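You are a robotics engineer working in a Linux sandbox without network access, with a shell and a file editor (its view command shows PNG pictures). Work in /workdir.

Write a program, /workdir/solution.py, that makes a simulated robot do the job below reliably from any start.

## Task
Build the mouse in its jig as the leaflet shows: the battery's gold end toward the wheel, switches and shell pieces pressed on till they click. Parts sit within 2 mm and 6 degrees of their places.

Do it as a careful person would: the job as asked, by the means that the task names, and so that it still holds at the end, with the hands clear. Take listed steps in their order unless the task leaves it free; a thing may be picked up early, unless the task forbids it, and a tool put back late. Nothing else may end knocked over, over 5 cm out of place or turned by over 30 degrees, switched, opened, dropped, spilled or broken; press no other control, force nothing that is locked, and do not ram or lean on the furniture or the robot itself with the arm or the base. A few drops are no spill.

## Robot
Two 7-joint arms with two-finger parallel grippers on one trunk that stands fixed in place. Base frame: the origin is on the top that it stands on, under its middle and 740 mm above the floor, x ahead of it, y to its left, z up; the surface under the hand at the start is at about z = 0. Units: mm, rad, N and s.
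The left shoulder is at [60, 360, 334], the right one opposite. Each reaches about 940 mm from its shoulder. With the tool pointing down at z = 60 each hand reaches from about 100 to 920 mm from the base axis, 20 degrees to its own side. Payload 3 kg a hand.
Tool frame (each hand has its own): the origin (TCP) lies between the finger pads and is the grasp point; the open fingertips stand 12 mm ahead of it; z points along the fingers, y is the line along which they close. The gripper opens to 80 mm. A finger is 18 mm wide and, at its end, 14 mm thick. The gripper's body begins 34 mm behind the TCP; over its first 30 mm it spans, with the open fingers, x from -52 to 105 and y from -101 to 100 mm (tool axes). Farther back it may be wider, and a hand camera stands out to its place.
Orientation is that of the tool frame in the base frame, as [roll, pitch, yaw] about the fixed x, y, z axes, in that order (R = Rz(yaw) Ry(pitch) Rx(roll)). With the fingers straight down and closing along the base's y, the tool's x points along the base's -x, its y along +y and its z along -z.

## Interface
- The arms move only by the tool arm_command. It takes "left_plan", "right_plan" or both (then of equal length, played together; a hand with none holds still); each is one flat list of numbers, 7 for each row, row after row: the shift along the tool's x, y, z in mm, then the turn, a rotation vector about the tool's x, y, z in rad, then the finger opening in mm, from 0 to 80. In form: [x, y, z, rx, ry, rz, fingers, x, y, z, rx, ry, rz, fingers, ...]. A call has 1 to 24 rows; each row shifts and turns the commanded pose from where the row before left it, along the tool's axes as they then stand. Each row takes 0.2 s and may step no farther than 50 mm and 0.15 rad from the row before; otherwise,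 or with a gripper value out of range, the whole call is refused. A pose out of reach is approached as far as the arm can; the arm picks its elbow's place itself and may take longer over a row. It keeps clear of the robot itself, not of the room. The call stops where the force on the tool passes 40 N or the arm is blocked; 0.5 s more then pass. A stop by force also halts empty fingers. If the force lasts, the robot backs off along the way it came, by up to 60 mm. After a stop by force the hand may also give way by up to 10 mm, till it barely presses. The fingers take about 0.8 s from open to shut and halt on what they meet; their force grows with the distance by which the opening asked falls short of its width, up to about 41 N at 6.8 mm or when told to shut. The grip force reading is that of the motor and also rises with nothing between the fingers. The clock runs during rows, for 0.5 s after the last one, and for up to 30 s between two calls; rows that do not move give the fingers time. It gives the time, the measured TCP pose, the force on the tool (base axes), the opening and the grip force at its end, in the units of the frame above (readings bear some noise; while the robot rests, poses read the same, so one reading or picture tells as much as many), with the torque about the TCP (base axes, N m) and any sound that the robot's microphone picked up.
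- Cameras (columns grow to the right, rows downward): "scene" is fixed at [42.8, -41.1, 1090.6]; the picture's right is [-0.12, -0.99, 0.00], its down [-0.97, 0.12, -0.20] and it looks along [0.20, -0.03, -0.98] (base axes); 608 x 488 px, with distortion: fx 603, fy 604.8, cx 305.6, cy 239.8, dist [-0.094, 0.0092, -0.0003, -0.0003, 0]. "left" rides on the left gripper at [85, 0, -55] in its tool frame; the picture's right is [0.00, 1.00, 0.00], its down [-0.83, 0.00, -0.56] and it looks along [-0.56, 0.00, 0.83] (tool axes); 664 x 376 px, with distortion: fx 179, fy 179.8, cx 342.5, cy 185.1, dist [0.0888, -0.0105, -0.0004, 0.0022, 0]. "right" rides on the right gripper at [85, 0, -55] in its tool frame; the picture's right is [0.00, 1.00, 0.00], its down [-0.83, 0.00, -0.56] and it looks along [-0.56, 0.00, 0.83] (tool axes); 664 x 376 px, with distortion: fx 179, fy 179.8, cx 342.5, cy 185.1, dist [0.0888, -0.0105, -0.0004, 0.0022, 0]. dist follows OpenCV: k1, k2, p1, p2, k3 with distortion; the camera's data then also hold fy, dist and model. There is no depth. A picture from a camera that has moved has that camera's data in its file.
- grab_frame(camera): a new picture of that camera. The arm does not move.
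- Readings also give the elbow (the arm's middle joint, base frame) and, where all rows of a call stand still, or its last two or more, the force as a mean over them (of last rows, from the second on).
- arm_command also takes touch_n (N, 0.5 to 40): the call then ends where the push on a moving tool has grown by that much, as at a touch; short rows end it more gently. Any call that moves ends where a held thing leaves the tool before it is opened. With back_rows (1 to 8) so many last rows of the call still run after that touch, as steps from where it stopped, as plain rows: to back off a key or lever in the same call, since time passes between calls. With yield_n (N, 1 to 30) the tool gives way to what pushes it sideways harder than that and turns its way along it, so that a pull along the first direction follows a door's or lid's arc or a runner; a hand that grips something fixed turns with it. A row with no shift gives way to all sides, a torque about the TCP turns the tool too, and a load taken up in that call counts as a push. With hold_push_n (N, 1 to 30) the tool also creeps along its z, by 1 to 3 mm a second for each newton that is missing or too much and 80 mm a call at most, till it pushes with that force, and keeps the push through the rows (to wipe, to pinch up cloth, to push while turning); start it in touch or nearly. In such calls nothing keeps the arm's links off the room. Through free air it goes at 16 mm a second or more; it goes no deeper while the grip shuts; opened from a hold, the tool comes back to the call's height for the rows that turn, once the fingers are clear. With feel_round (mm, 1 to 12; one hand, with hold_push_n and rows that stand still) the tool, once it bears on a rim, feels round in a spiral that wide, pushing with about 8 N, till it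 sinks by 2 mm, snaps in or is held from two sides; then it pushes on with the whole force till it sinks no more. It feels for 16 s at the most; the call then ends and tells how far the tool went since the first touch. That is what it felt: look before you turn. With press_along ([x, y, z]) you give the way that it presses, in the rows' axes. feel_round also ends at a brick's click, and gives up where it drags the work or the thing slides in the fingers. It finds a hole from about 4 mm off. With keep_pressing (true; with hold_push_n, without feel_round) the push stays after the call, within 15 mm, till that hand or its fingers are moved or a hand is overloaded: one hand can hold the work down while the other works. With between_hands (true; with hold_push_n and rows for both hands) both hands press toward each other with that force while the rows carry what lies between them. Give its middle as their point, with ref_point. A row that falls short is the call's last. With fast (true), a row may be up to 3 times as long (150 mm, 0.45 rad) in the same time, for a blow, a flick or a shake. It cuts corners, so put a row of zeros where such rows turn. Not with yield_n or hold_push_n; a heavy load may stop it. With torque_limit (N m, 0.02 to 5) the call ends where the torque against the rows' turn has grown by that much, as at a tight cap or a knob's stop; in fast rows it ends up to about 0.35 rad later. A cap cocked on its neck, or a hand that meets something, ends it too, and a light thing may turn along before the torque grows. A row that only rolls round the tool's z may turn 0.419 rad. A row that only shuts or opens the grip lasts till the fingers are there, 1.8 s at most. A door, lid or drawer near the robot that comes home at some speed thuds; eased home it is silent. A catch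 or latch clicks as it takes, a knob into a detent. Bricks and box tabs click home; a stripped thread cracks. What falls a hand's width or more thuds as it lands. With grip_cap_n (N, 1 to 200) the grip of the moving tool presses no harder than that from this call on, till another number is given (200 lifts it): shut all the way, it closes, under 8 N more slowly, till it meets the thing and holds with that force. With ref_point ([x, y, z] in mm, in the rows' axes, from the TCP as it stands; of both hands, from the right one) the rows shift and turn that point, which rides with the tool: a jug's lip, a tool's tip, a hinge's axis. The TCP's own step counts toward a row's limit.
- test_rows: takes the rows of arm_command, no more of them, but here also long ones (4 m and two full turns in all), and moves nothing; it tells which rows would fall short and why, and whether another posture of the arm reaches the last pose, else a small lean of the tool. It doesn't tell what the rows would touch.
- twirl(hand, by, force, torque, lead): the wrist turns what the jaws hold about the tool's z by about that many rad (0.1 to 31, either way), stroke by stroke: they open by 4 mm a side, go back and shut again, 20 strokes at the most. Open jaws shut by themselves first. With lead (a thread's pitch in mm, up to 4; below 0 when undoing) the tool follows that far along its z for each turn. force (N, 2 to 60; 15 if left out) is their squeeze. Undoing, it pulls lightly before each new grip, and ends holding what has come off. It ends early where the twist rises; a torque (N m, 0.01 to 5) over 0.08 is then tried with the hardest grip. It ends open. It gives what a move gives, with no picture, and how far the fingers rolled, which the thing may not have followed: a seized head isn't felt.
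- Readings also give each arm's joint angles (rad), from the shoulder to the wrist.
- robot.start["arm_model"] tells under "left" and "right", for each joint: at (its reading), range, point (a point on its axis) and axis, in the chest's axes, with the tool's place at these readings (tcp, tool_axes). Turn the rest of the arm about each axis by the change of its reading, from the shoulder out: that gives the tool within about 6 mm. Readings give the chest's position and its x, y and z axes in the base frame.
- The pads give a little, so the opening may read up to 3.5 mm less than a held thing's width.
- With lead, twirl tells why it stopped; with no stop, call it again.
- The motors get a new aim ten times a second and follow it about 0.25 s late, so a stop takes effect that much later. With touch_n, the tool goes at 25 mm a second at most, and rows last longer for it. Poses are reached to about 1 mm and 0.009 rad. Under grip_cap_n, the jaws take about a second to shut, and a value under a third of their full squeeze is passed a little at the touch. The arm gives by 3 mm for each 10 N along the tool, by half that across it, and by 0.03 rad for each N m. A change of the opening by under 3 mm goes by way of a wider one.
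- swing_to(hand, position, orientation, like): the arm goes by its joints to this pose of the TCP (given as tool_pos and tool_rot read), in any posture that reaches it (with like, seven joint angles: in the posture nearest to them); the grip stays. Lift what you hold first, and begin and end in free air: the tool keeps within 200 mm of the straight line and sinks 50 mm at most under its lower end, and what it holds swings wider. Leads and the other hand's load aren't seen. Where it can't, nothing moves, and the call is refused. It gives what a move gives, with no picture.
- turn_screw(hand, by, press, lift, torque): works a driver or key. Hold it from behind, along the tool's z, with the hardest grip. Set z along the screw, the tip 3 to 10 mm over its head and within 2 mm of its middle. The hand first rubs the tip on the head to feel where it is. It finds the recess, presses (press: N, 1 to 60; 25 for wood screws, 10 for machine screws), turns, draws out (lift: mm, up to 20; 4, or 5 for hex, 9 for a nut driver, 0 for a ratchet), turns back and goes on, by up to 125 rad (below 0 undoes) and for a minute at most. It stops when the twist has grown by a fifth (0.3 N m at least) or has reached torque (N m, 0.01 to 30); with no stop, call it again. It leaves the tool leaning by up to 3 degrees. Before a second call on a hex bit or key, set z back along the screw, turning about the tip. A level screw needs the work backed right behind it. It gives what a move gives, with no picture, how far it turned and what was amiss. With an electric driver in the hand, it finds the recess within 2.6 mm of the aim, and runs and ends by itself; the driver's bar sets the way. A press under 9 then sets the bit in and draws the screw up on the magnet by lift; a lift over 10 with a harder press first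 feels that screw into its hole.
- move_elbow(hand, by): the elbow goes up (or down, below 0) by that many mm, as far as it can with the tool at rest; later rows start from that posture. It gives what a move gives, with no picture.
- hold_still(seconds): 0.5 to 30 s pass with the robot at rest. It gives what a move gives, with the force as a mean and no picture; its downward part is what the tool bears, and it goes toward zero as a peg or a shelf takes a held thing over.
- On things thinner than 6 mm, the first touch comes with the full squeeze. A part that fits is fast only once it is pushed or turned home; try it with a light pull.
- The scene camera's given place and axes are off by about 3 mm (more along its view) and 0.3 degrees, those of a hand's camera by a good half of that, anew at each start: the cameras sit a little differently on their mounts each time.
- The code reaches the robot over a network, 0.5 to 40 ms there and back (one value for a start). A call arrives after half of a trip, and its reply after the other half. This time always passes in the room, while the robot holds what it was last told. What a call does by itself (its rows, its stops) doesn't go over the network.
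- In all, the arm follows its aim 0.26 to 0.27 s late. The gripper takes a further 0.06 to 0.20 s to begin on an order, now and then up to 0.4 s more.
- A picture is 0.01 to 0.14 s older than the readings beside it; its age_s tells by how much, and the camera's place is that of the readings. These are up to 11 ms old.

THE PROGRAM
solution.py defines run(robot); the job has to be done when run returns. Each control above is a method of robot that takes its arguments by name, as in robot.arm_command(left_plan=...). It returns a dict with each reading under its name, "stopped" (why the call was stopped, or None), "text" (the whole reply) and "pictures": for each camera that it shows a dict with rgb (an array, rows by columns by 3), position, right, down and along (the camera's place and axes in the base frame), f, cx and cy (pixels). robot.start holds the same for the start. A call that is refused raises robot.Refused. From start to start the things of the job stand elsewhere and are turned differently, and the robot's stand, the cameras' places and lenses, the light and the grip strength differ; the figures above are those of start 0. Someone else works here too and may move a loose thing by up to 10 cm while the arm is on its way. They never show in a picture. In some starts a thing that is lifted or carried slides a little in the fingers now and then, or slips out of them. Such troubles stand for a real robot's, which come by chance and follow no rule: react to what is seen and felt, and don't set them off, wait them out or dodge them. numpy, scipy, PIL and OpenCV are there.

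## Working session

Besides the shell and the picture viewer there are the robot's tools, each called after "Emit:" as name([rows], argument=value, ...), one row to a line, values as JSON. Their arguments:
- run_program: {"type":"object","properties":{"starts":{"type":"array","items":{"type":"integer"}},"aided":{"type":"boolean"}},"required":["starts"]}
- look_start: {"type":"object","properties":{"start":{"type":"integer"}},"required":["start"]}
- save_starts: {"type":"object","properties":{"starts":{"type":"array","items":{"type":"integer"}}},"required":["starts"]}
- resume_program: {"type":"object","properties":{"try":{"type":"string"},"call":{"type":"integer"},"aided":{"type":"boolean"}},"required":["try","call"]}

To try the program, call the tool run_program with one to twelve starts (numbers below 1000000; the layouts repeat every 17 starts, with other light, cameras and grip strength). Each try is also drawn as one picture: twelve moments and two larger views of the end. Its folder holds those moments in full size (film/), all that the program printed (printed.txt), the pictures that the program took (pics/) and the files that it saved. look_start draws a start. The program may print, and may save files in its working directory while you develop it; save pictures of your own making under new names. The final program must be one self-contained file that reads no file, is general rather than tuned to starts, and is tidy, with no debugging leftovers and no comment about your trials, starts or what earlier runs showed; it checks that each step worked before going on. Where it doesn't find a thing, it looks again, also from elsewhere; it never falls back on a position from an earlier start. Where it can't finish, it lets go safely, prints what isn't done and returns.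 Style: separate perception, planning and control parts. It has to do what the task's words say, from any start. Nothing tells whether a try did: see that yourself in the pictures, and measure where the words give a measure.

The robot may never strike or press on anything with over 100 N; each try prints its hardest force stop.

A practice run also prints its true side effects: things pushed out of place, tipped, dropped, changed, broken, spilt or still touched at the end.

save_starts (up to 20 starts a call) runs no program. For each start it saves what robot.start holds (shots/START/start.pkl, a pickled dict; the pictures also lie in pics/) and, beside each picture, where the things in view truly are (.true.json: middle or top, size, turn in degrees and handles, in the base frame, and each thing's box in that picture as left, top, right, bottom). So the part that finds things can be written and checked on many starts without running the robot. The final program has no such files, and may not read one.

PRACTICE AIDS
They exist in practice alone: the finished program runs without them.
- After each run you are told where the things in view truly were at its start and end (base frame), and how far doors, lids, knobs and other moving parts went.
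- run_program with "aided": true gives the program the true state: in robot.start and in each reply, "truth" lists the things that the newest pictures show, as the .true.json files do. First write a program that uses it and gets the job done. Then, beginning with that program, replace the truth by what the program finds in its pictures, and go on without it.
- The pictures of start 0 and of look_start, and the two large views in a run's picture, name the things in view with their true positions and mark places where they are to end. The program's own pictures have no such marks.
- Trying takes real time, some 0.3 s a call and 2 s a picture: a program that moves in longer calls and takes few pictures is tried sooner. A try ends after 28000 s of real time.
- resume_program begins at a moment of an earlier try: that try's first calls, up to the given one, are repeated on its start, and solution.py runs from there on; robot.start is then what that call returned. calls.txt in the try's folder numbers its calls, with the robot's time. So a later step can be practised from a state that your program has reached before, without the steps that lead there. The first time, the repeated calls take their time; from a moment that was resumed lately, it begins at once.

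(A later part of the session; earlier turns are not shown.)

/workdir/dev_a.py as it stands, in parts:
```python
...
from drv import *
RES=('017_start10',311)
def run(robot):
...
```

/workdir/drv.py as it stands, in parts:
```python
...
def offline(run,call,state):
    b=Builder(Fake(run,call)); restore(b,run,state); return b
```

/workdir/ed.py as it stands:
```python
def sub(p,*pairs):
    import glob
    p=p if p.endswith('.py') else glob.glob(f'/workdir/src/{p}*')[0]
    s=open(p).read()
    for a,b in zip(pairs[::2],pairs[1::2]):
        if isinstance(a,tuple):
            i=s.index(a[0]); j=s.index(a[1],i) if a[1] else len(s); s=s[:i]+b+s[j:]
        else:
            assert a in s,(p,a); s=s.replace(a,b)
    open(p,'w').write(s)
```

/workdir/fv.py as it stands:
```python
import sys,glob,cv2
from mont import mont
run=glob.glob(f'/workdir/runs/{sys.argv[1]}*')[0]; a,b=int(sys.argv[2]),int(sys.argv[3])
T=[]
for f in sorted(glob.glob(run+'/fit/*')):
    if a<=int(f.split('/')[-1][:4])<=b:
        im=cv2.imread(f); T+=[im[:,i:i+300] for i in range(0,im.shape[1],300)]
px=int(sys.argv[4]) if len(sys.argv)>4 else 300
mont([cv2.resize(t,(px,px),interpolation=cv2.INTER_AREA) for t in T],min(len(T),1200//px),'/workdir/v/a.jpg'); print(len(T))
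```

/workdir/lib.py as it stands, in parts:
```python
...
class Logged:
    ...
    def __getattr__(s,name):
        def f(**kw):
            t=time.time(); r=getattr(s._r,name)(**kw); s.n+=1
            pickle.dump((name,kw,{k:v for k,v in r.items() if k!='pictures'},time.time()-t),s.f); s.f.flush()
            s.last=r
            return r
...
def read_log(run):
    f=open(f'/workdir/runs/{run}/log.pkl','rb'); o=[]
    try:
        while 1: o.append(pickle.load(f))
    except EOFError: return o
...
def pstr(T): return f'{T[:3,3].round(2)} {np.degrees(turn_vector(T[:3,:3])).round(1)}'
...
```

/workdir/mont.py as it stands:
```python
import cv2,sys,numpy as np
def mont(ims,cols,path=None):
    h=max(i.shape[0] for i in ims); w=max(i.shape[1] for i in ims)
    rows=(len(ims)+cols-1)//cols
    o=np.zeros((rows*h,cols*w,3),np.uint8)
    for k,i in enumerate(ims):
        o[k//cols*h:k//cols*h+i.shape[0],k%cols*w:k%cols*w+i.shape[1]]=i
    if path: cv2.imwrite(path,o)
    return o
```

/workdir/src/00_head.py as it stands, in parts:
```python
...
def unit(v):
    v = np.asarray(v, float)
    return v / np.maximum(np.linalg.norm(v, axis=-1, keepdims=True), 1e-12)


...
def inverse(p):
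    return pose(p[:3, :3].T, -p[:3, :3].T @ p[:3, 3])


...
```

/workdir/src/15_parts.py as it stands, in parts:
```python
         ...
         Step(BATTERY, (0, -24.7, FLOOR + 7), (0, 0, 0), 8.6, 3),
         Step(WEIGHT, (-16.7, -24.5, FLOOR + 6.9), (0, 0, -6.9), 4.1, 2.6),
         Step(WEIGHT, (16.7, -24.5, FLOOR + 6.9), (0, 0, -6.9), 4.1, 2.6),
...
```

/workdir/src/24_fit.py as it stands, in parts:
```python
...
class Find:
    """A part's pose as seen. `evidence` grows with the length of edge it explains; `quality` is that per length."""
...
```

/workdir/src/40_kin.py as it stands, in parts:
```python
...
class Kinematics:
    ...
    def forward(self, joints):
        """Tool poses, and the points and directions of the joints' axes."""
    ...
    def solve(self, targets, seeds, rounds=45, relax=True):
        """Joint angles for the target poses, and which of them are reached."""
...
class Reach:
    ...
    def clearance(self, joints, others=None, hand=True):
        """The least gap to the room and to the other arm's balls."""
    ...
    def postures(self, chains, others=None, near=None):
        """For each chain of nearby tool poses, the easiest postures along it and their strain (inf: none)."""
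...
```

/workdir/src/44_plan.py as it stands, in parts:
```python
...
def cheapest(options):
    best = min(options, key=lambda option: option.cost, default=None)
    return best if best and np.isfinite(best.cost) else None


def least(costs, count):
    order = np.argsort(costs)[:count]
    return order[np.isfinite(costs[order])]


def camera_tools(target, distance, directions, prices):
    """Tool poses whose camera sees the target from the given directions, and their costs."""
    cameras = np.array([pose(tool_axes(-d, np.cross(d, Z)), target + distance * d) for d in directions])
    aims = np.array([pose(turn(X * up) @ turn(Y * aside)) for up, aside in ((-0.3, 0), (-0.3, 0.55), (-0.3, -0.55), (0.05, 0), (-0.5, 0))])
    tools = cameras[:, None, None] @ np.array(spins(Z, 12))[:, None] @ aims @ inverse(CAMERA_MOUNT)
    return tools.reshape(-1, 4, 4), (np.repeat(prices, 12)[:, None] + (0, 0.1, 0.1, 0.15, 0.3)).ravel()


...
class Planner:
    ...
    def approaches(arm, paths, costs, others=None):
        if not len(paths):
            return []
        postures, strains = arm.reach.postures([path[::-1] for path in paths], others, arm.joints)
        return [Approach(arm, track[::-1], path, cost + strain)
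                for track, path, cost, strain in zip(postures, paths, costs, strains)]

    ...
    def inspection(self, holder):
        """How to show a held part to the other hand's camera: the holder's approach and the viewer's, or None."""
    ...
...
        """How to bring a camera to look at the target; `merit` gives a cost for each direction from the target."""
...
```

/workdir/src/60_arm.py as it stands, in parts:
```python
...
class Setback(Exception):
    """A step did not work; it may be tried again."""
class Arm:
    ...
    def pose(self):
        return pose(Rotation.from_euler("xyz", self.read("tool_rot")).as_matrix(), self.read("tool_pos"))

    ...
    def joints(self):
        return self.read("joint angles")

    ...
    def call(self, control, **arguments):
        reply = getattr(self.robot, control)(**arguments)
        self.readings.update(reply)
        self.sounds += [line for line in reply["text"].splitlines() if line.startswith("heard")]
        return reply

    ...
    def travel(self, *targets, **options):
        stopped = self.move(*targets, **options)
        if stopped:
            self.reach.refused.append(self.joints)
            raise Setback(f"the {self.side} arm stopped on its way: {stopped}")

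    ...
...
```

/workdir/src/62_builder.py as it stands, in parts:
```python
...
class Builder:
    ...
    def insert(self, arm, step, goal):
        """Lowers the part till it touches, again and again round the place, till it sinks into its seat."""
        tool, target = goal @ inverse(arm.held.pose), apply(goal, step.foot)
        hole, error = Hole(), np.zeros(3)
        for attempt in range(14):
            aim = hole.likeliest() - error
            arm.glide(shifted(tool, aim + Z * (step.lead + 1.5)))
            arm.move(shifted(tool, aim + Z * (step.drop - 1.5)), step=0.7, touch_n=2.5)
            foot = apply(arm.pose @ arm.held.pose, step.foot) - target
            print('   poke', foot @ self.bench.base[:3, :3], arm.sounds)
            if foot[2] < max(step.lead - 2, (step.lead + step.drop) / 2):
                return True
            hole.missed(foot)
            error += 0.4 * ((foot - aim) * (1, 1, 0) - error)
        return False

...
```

View /workdir/v/a.jpg

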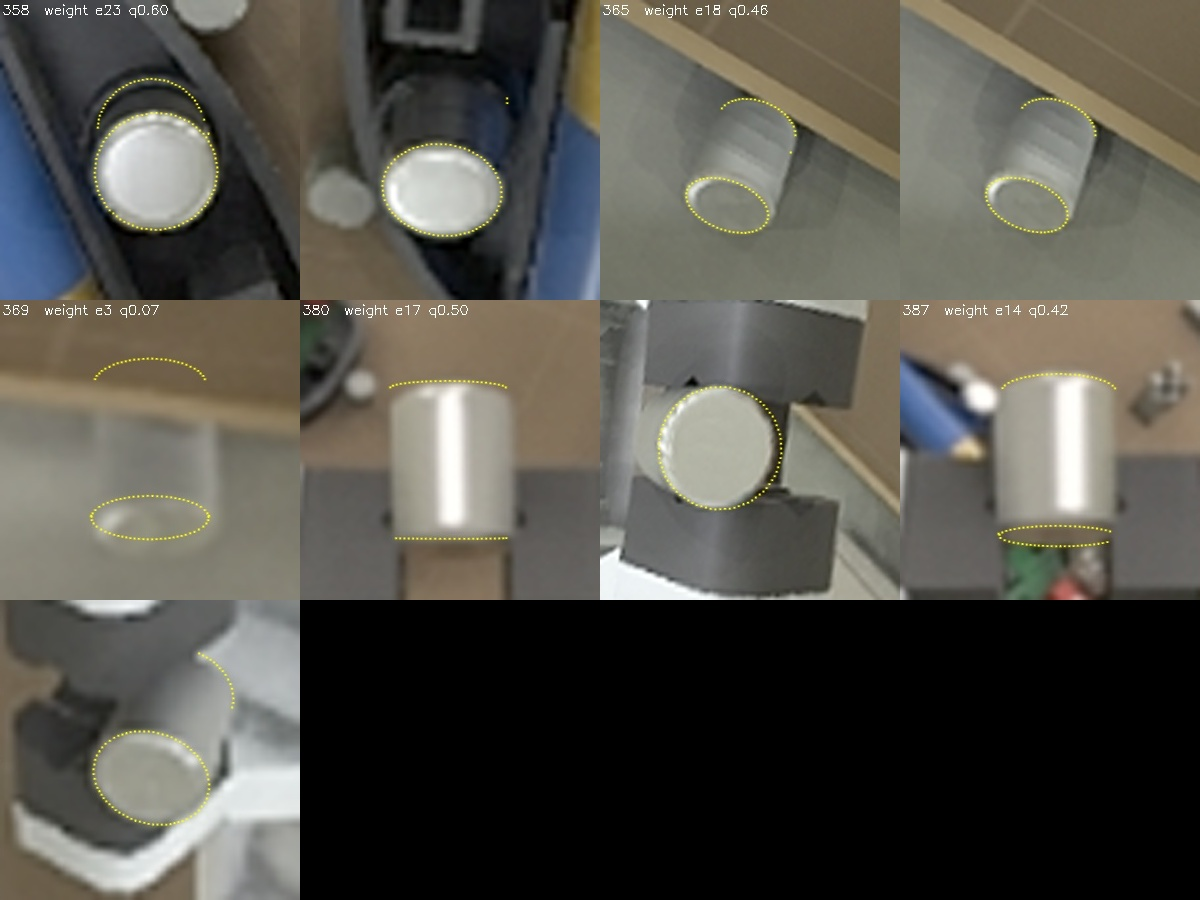

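```bash
cd /workdir && python - <<'EOF'
from ed import sub
sub('20',"        ends = ends[(facing == 1) | (sharp & (facing == 2))]\n","        shown = (facing == 1) | (sharp & (facing == 2))\n        ends, slack = ends[shown], np.where(sharp[shown], 0.35, 1.3)\n","shape.levels[seen]) < 0.35)","shape.levels[seen]) < slack[edge])")
sub('44',("    def viewpoint(self","        costs = np.where(self.hand"),'''    def viewpoint(self, target, distance, merit):
        """How to bring a camera to look at the target; `merit` gives a cost for each direction from the target."""
        directions = ASPECTS[ASPECTS[:, 2] > 0.25]
        tools, costs = map(np.concatenate, zip(*(camera_tools(target, distance + further, directions, merit(directions) + further / 70)
                                                 for further in (0, 35, 80))))
''',("            chosen = least(own, 900)","        return cheapest(found)"),'''            chosen = least(own, 2500)
            for batch in (chosen[:16], chosen[16:200:4], chosen[200:900:10], chosen[900::20]):
                if len(batch) and not (found and cheapest(found).cost < own[batch[0]] + 0.5):
                    options = self.approaches(arm, [[tool] for tool in tools[batch]], own[batch])
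                    found += [option for option in options if np.isfinite(option.cost)]
''',"(-0.3, -0.55), (0.05, 0))])","(-0.3, -0.55), (0.05, 0), (-0.5, 0))])","(0, 0.1, 0.1, 0.15)","(0, 0.1, 0.1, 0.15, 0.3)")
sub('62',"sum(2 * np.square(np.abs(directions @ unit(d)) - 0.55) for d in seen_from)","sum(3 * np.square(np.arccos(np.clip(directions @ unit(d), -1, 1)) - 1) for d in seen_from)","distance + 15 * attempt","distance")
sub('24',"shifts, slack, 14 if any_way else 6))","shifts, slack, 14 if any_way else 6),\n                    LOOSE if any_way else LOOSE * (1, 1, 0.1, 0.3, 0.3, 1))")
sub('60',("    def swing(self","    def park"),'''    def swing_straight(self, joints, target):
        try:
            reply = self.call("swing_to", hand=self.side, position=target[:3, 3].tolist(), like=joints.tolist(),
                              orientation=Rotation.from_matrix(target[:3, :3]).as_euler("xyz").tolist())
        except self.robot.Refused:
            return False
        self.aim = self.pose if reply["stopped"] else target.copy()
        if reply["stopped"]:
            raise Setback(f"the {self.side} arm stopped in a swing: {reply['stopped']}")
        return True

    def swing(self, joints, target):
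        """Goes by the joints to a posture, round whatever is in the way."""
        way = self.reach.way(self.joints, joints, self.other.balls)
        if not way or not all(self.swing_straight(via, target if via is way[-1] else self.kin.forward(via)[0][0]) for via in way):
            self.reach.refused.append(joints)
            raise Setback(f"the {self.side} arm finds no free way")

''',("        reply = self.call(\"swing_to\", hand=self.side, position=target[:3, 3].tolist(), like=joints.tolist(),\n                          orientation=Rotation.from_matrix(target[:3, :3]).as_euler(\"xyz\").tolist())\n        self.aim","    def shot"),'''        if not self.swing_straight(joints, target):
            self.travel(target, step=4, rest=1)

''')
EOF
sed -n 84,128p src/60_arm.py
```

```text
    def set_fingers(self, opening, force=None):
        self.opening = float(np.clip(opening, 0, 80))
        self.move(rest=2, **({"grip_cap_n": force} if force else {}))

    def swing_straight(self, joints, target):
        try:
            reply = self.call("swing_to", hand=self.side, position=target[:3, 3].tolist(), like=joints.tolist(),
                              orientation=Rotation.from_matrix(target[:3, :3]).as_euler("xyz").tolist())
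        except self.robot.Refused:
            return False
        self.aim = self.pose if reply["stopped"] else target.copy()
        if reply["stopped"]:
            raise Setback(f"the {self.side} arm stopped in a swing: {reply['stopped']}")
        return True

    def swing(self, joints, target):
        """Goes by the joints to a posture, round whatever is in the way."""
        way = self.reach.way(self.joints, joints, self.other.balls)
        if not way or not all(self.swing_straight(via, target if via is way[-1] else self.kin.forward(via)[0][0]) for via in way):
            self.reach.refused.append(joints)
            raise Setback(f"the {self.side} arm finds no free way")

    def park(self):
        """Waits beside the work board, out of the other arm's way."""
        target = pose(DOWN, self.kin.shoulder * (1, 1, 0) + (340, np.sign(self.kin.shoulder[1]) * 80, 330))
        if separation(self.pose, target)[0] > 20:
            self.swing(self.reach.postures([[target]])[0][0, 0], target)

    def follow(self, approach, stages=None):
        self.swing(approach.postures[0], approach.path[0])
        if approach.path[1:stages]:
            self.travel(*approach.path[1:stages], rest=1)

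    def glide(self, target):
        """Goes a short way by the joints, which ends more exactly than a straight move."""
        joints = self.kin.solve(target, [self.joints], 8, relax=False)[0][0]
        if not self.swing_straight(joints, target):
            self.travel(target, step=4, rest=1)

    def shot(self):
        data = self.robot.grab_frame(camera=self.side)["pictures"][self.side]
        hands = {arm.side: (hand_shape(arm.width), arm.pose) for arm in (self, self.other)}
        return {**data, "side": self.side, "tool": self.pose, "hands": hands}

    def picture(self):
```

Emit:
resume_program(try="017_start10", call=311, aided=true)

```text
start 10: the program crashed; ended at 528 s after 63 calls; force stops 0; side effects: ms weight1 is still touched; picture: runs/021_start10/film.png
truly, at the start (base frame, mm): sensor lens middle [305.0, 186.0, 20.0], turned -19.0 degrees; mouse circuit board middle [363.0, 220.0, 21.0], turned -105.0 degrees; steel weight middle [255.0, -208.0, 19.0], turned -88.0 degrees; steel weight middle [125.0, 1.0, 7.0], turned -61.0 degrees; scroll wheel middle [255.0, 50.0, 26.0], turned -90.0 degrees; mouse battery middle [404.0, -127.0, 19.0], turned 101.0 degrees; red microswitch middle [146.0, 183.0, 17.0], turned -112.0 degrees; red microswitch middle [398.0, 87.0, 17.0], turned -4.0 degrees; nose strip middle [305.0, -324.0, 16.0], turned -23.0 degrees; orange speed key middle [346.0, -62.0, 16.0], turned -131.0 degrees; left mouse button middle [264.0, 263.0, 20.0], turned -131.0 degrees; right mouse button middle [359.0, -200.0, 20.0], turned 59.0 degrees; teal palm cover middle [410.0, -25.0, 28.0], turned -146.0 degrees; mouse leaflet middle [577.0, -55.0, 133.0], turned -89.0 degrees; brown work board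 middle [300.0, -35.0, 15.0], turned -90.0 degrees; grey mouse base middle [250.0, -35.0, 19.0], turned -90.0 degrees
truly, at the end (base frame, mm): sensor lens middle [261.0, -35.0, 22.0], turned -90.0 degrees; mouse circuit board middle [275.0, -34.0, 30.0], turned -90.0 degrees; steel weight middle [226.0, -18.0, 22.0], turned -61.0 degrees; steel weight middle [125.0, 1.0, 93.0], turned -61.0 degrees; scroll wheel middle [283.0, -35.0, 37.0], turned -90.0 degrees; mouse battery middle [225.0, -35.0, 21.0], turned -90.0 degrees; red microswitch middle [286.0, -47.0, 27.0], turned -91.0 degrees; nose strip middle [305.0, -324.0, 16.0], turned -23.0 degrees; orange speed key middle [346.0, -62.0, 16.0], turned -131.0 degrees; right mouse button middle [359.0, -200.0, 20.0], turned 59.0 degrees; teal palm cover middle [410.0, -25.0, 28.0], turned -146.0 degrees; grey mouse base middle [250.0, -35.0, 19.0], turned -90.0 degrees; brown work board middle [300.0, -35.0, 15.0], turned -90.0 degrees; mouse leaflet middle [577.0, -55.0, 133.0], turned -89.0 degrees
311 weight
  found [-0.04  0.04 -0.27] 0.4
  again 0.37 0.25 cost 2.6
  at pick left [-0.14 -0.09  0.27] [-0.1  0.  -0.1] width 9.6 of 10.9 [ 0.4 -0.1  0. ]
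  held 2 [ 0.14 -0.08 -0.38] [0.  0.8 0. ] 18 0.35 9.6
  held 1 [-0.12 -0.09 -0.03] [-0.1  0.1  0. ] 24 0.48 9.6
  slid 0.13577363015458907
  grasp left [ 0.08  0.   14.8 ] [  0.2 179.1   0. ] hover 336
   poke [-0.04 -0.2   5.03] []
   poke [0.06 0.9  4.33] []
   poke [0.06 0.2  4.33] []
   poke [-0.44 -0.5   4.63] []
   poke [1.18 0.3  5.03] []
   poke [ 0.26 -0.    4.43] []
   poke [-0.44  0.3   2.33] []
  base [-0.34 -0.33 -0.02] [ 0.  -0.   0.4] 0.44
  placed [-0.01  1.07  0.07] [ 3.2 -0.4  0. ] 0.58
  true [(array([-16.9, -23.9,  10. ]), -61.0, 0), (array([ -35.9, -124.9,   -5. ]), -61.0, 0)]
358 weight
  found [-0.52  0.01  0.02] 0.47
  again 0.22 0.14 cost 4.3
  at pick left [-0.17  0.26  0.14] [ 0.1  0.2 -0.1] width 9.4 of 10.9 [-0.1  0.2  0.8]
!! the left arm finds no free way
Traceback (most recent call last):
  File "solution.py", line 16, in run
    old=[f for f in b.bench.loose if f.kind is step.kind][0]; b.bench.loose.remove(old)
        ~~~~~~~~~~~~~~~~~~~~~~~~~~~~~~~~~~~~~~~~~~~~~~~~~^^^
IndexError: list index out of range
```

```bash
cd /workdir && cat > t10.py <<'EOF'
from drv import *
b=offline('021_start10',999,358); arm=b.arms[0]
print(arm.joints,pstr(arm.pose),arm.reach.clearance(arm.joints,arm.other.balls),read_log('021_start10')[-1][0])
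arm.held=Find(WEIGHT,inverse(arm.pose)@pose(None,(125,1,93)))
for k in range(4):
    h,v=b.planner.inspection(arm); t=time.time(); print(h.postures[-1],pstr(h.path[-1]),arm.reach.way(arm.joints,h.postures[-1],arm.other.balls),time.time()-t)
EOF
python t10.py
```

```text
[ 1.33 -0.01  0.04  2.78  0.8   0.47 -2.1 ] [122.8  -0.8 109.6] [172.4  35.8 -29.5] [10.65] arm_command
[0.26 0.36 0.   2.53 1.35 1.6  0.2 ] [333.99  73.17 157.49] [ 47.7 -82.9  50. ] [array([ 0.67, -0.05,  0.03,  2.58,  1.17,  1.29, -0.61]), array([0.26, 0.36, 0.  , 2.53, 1.35, 1.6 , 0.2 ])] 0.0047414302825927734
[0.24 0.43 0.04 2.43 1.26 1.48 0.64] [359.16  75.17 127.16] [ 63.9 -77.4  28.2] [array([ 0.34,  0.04, -0.19,  2.46,  1.07,  1.25,  0.17]), array([0.24, 0.43, 0.04, 2.43, 1.26, 1.48, 0.64])] 0.004589080810546875
[0.35 0.34 0.02 2.52 1.33 1.48 0.76] [321.69  51.66 144.27] [ 66.9 -73.3  22.2] [array([ 1.1 , -0.5 ,  0.17,  2.63,  1.02,  0.9 , -1.12]), array([0.35, 0.34, 0.02, 2.52, 1.33, 1.48, 0.76])] 0.0048182010650634766
[0.32 0.3  0.02 2.47 1.29 1.33 0.96] [368.86  66.91 140.94] [ 79.4 -74.4  18.4] [array([ 0.39,  0.1 , -0.08,  2.49,  1.21,  1.29,  0.62]), array([0.32, 0.3 , 0.02, 2.47, 1.29, 1.33, 0.96])] 0.0049359798431396484
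```

```bash
cd /workdir && python - <<'EOF'
from ed import sub
sub('60',("    def swing_straight","    def park"),'''    def swing_straight(self, joints, target):
        """Goes by the joints to a posture; where that is refused, the tool traces the same way."""
        try:
            reply = self.call("swing_to", hand=self.side, position=target[:3, 3].tolist(), like=joints.tolist(),
                              orientation=Rotation.from_matrix(target[:3, :3]).as_euler("xyz").tolist())
        except self.robot.Refused:
            between = np.linspace(self.joints, joints, 3 + int(np.abs(joints - self.joints).max() / 0.12))[1:-1]
            self.reach.refused.append(joints)
            self.travel(*self.kin.forward(between)[0], target, rest=1)
            self.reach.refused.pop()
            return
        self.aim = self.pose if reply["stopped"] else target.copy()
        if reply["stopped"]:
            raise Setback(f"the {self.side} arm stopped in a swing: {reply['stopped']}")

    def swing(self, joints, target):
        """Goes by the joints to a posture, round whatever is in the way."""
        way = self.reach.way(self.joints, joints, self.other.balls)
        if way is None:
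            self.reach.refused.append(joints)
            raise Setback(f"the {self.side} arm finds no free way")
        for via in way[:-1]:
            self.swing_straight(via, self.kin.forward(via)[0][0])
        self.swing_straight(joints, target)

''',("        joints = self.kin.solve(target, [self.joints], 8","    def shot"),'''        self.swing_straight(self.kin.solve(target, [self.joints], 8, relax=False)[0][0], target)

''')
sub('62',"touch_n=2.5","touch_n=min(4 + 2 * attempt, 8)")
sub('15',"(0, 0, -6.9), 4.1, 2.6)","(0, 0, -6.9), 4.6, 2.4)")
sub('lib.py',"            t=time.time(); r=getattr(s._r,name)(**kw); s.n+=1\n","""            t=time.time()
            try: r=getattr(s._r,name)(**kw)
            except s.Refused as e:
                print('  REFUSED',s.n,name,e,*[np.array(kw[k]) for k in('hand','position','like') if k in kw]); raise
            s.n+=1
""")
sub('dev_a.py',"('017_start10',311)","('021_start10',358)")
EOF
cp dev_a.py solution.py
```

```text
(no output)
```

Emit:
resume_program(try="021_start10", call=358, aided=true)

```text
start 10: the program crashed; ended at 566 s after 34 calls; force stops 0; side effects: none; picture: runs/022_start10/film.png
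truly, at the start (base frame, mm): sensor lens middle [305.0, 186.0, 20.0], turned -19.0 degrees; mouse circuit board middle [363.0, 220.0, 21.0], turned -105.0 degrees; steel weight middle [255.0, -208.0, 19.0], turned -88.0 degrees; steel weight middle [125.0, 1.0, 7.0], turned -61.0 degrees; scroll wheel middle [255.0, 50.0, 26.0], turned -90.0 degrees; mouse battery middle [404.0, -127.0, 19.0], turned 101.0 degrees; red microswitch middle [146.0, 183.0, 17.0], turned -112.0 degrees; red microswitch middle [398.0, 87.0, 17.0], turned -4.0 degrees; nose strip middle [305.0, -324.0, 16.0], turned -23.0 degrees; orange speed key middle [346.0, -62.0, 16.0], turned -131.0 degrees; left mouse button middle [264.0, 263.0, 20.0], turned -131.0 degrees; right mouse button middle [359.0, -200.0, 20.0], turned 59.0 degrees; teal palm cover middle [410.0, -25.0, 28.0], turned -146.0 degrees; mouse leaflet middle [577.0, -55.0, 133.0], turned -89.0 degrees; brown work board middle [300.0, -35.0, 15.0], turned -90.0 degrees; grey mouse base middle [250.0, -35.0, 19.0], turned -90.0 degrees
truly, at the end (base frame, mm): sensor lens middle [261.0, -34.0, 22.0], turned -90.0 degrees; mouse circuit board middle [275.0, -34.0, 30.0], turned -89.0 degrees; steel weight middle [226.0, -18.0, 22.0], turned -57.0 degrees; steel weight middle [447.0, -232.0, 18.0], turned 49.0 degrees; scroll wheel middle [283.0, -34.0, 37.0], turned -89.0 degrees; mouse battery middle [225.0, -35.0, 22.0], turned -89.0 degrees; red microswitch middle [286.0, -46.0, 27.0], turned -90.0 degrees; red microswitch middle [286.0, -21.0, 27.0], turned 91.0 degrees; nose strip middle [305.0, -324.0, 16.0], turned -23.0 degrees; orange speed key middle [346.0, -62.0, 16.0], turned -131.0 degrees; left mouse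 button middle [264.0, 263.0, 20.0], turned -131.0 degrees; right mouse button middle [359.0, -200.0, 20.0], turned 59.0 degrees; teal palm cover middle [410.0, -25.0, 28.0], turned -146.0 degrees; brown work board middle [300.0, -35.0, 15.0], turned -90.0 degrees; grey mouse base middle [250.0, -34.0, 19.0], turned -89.0 degrees; mouse leaflet middle [577.0, -55.0, 133.0], turned -89.0 degrees
358 weight
  found [-0.59  0.16  0.08] 0.46
  again 0.31 0.24 cost 5.4
  at pick right [5.19 1.42 9.92] [ 0.1 -0.7 -0.4] width 0.7 of 10.9 [ 8.  -6.9 26.6]
!! the fingers missed it
  found [-0.34 -0.52 -0.31] 0.4
  again 0.29 0.11 cost 5.3
  at pick right [ 0.13 -0.12  0.3 ] [ 0.  -0.1 -0.1] width 9.5 of 10.9 [0.6 0.2 0.6]
!! the right arm stopped in a swing: stopped (right hand): the held thing left the tool; the commanded pose is now the measured one
Traceback (most recent call last):
  File "solution.py", line 16, in run
    old=[f for f in b.bench.loose if f.kind is step.kind][0]; b.bench.loose.remove(old)
        ~~~~~~~~~~~~~~~~~~~~~~~~~~~~~~~~~~~~~~~~~~~~~~~~~^^^
IndexError: list index out of range
```

```bash
cd /workdir && cat > lg.py <<'EOF'
from drv import *
import glob
run=glob.glob(f'/workdir/runs/{sys.argv[1]}*')[0].split('/')[-1]; a,b=int(sys.argv[2]),int(sys.argv[3])
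L=read_log(run); n0=len(open(f'runs/{run}/calls.txt').readlines())-len(L)
for i,(n,kw,r,t) in enumerate(L,n0+1):
    if a<=i<=b and n!='grab_frame':
        h=kw.get('hand') or ('left' if 'left_plan' in kw else 'right'); R=Rotation.from_euler('xyz',r[h+'_tool_rot']).as_matrix()
        f=lambda v,d=1:'('+' '.join(f'{x:.{d}f}' for x in v)+')'
        print(i,n[:3],h[0],'%.0fs'%r['time'],f(r[h+'_tool_pos']),'z'+f(R[:,2],2),'y'+f(R[:,1],2),'F'+f(r[h+'_contact_force'],0),'w',r[h+'_grip_width'],f(r[h+'_joint angles']) if len(sys.argv)>4 else '',(r['stopped'] or '')[20:70],r.get('heard') or '')
EOF
python lg.py 022 366 400; python fv.py 022 358 400 240
```

```text
366 swi l 525s (399.8 440.6 329.9) z(0.00 -0.00 -1.00) y(0.01 1.00 -0.00) F(0 0 -0) w 14.4   
367 swi r 529s (134.7 3.5 110.1) z(-0.32 -0.11 -0.94) y(0.58 -0.81 -0.10) F(1 1 -0) w 16.7   
368 arm r 530s (135.4 3.9 55.9) z(-0.32 -0.12 -0.94) y(0.58 -0.81 -0.09) F(-1 0 0) w 18.6   
370 arm r 531s (127.1 0.5 32.5) z(-0.32 -0.11 -0.94) y(0.58 -0.81 -0.09) F(-1 -1 -0) w 18.6   
371 swi r 532s (126.0 -0.1 29.1) z(-0.32 -0.11 -0.94) y(0.58 -0.81 -0.09) F(-0 0 -0) w 18.6   
372 swi r 533s (125.7 0.1 27.9) z(-0.30 -0.12 -0.95) y(0.58 -0.81 -0.08) F(4 -3 28) w 18.6   
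373 arm r 534s (127.3 -0.3 27.9) z(-0.30 -0.11 -0.95) y(0.57 -0.82 -0.09) F(8 -7 27) w 0.7   
374 arm r 536s (127.5 -0.1 28.5) z(-0.30 -0.11 -0.95) y(0.57 -0.82 -0.09) F(1 0 3) w 19.0   
375 arm r 538s (134.6 2.8 109.9) z(-0.31 -0.12 -0.94) y(0.58 -0.81 -0.09) F(-0 0 0) w 19.3   
377 swi r 541s (155.7 77.2 211.1) z(-0.17 0.09 -0.98) y(-0.86 -0.49 0.11) F(1 0 -0) w 19.3   
378 swi r 543s (150.5 47.8 79.4) z(-0.14 -0.07 -0.99) y(-0.90 0.41 0.10) F(-0 -1 -0) w 19.3   
380 swi r 547s (317.3 41.4 227.0) z(-0.30 0.17 -0.94) y(-0.66 -0.75 0.07) F(-0 -1 -0) w 19.3   
381 swi r 548s (139.0 35.4 89.1) z(-0.63 -0.18 -0.75) y(-0.24 -0.88 0.41) F(0 1 0) w 19.3   
383 swi r 551s (137.3 6.0 109.9) z(-0.30 -0.09 -0.95) y(0.39 -0.92 -0.03) F(-0 0 0) w 19.3   
384 arm r 552s (137.1 5.0 58.9) z(-0.30 -0.09 -0.95) y(0.39 -0.92 -0.04) F(0 0 0) w 19.3   
386 arm r 554s (129.8 2.6 35.2) z(-0.30 -0.09 -0.95) y(0.39 -0.92 -0.04) F(0 -0 -0) w 19.3   
387 swi r 554s (128.5 3.5 33.0) z(-0.30 -0.09 -0.95) y(0.39 -0.92 -0.04) F(0 -1 -0) w 19.3   
388 swi r 555s (124.9 2.0 21.3) z(-0.30 -0.09 -0.95) y(0.39 -0.92 -0.04) F(-1 -1 1) w 19.3   
389 arm r 557s (125.0 2.1 21.4) z(-0.30 -0.09 -0.95) y(0.39 -0.92 -0.04) F(1 0 1) w 9.5   
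390 arm r 558s (125.7 1.7 110.1) z(-0.30 -0.09 -0.95) y(0.39 -0.92 -0.04) F(1 1 0) w 9.5   
391 swi r 561s (157.0 58.5 355.3) z(-0.28 0.31 -0.91) y(-0.65 -0.75 -0.06) F(1 -1 0) w 9.5   
392 swi r 566s (344.3 -143.3 128.8) z(-0.69 0.59 -0.43) y(0.66 0.75 -0.03) F(0 -1 -1) w 0.0  : the held thing left the tool; the commanded pose thud
6
```

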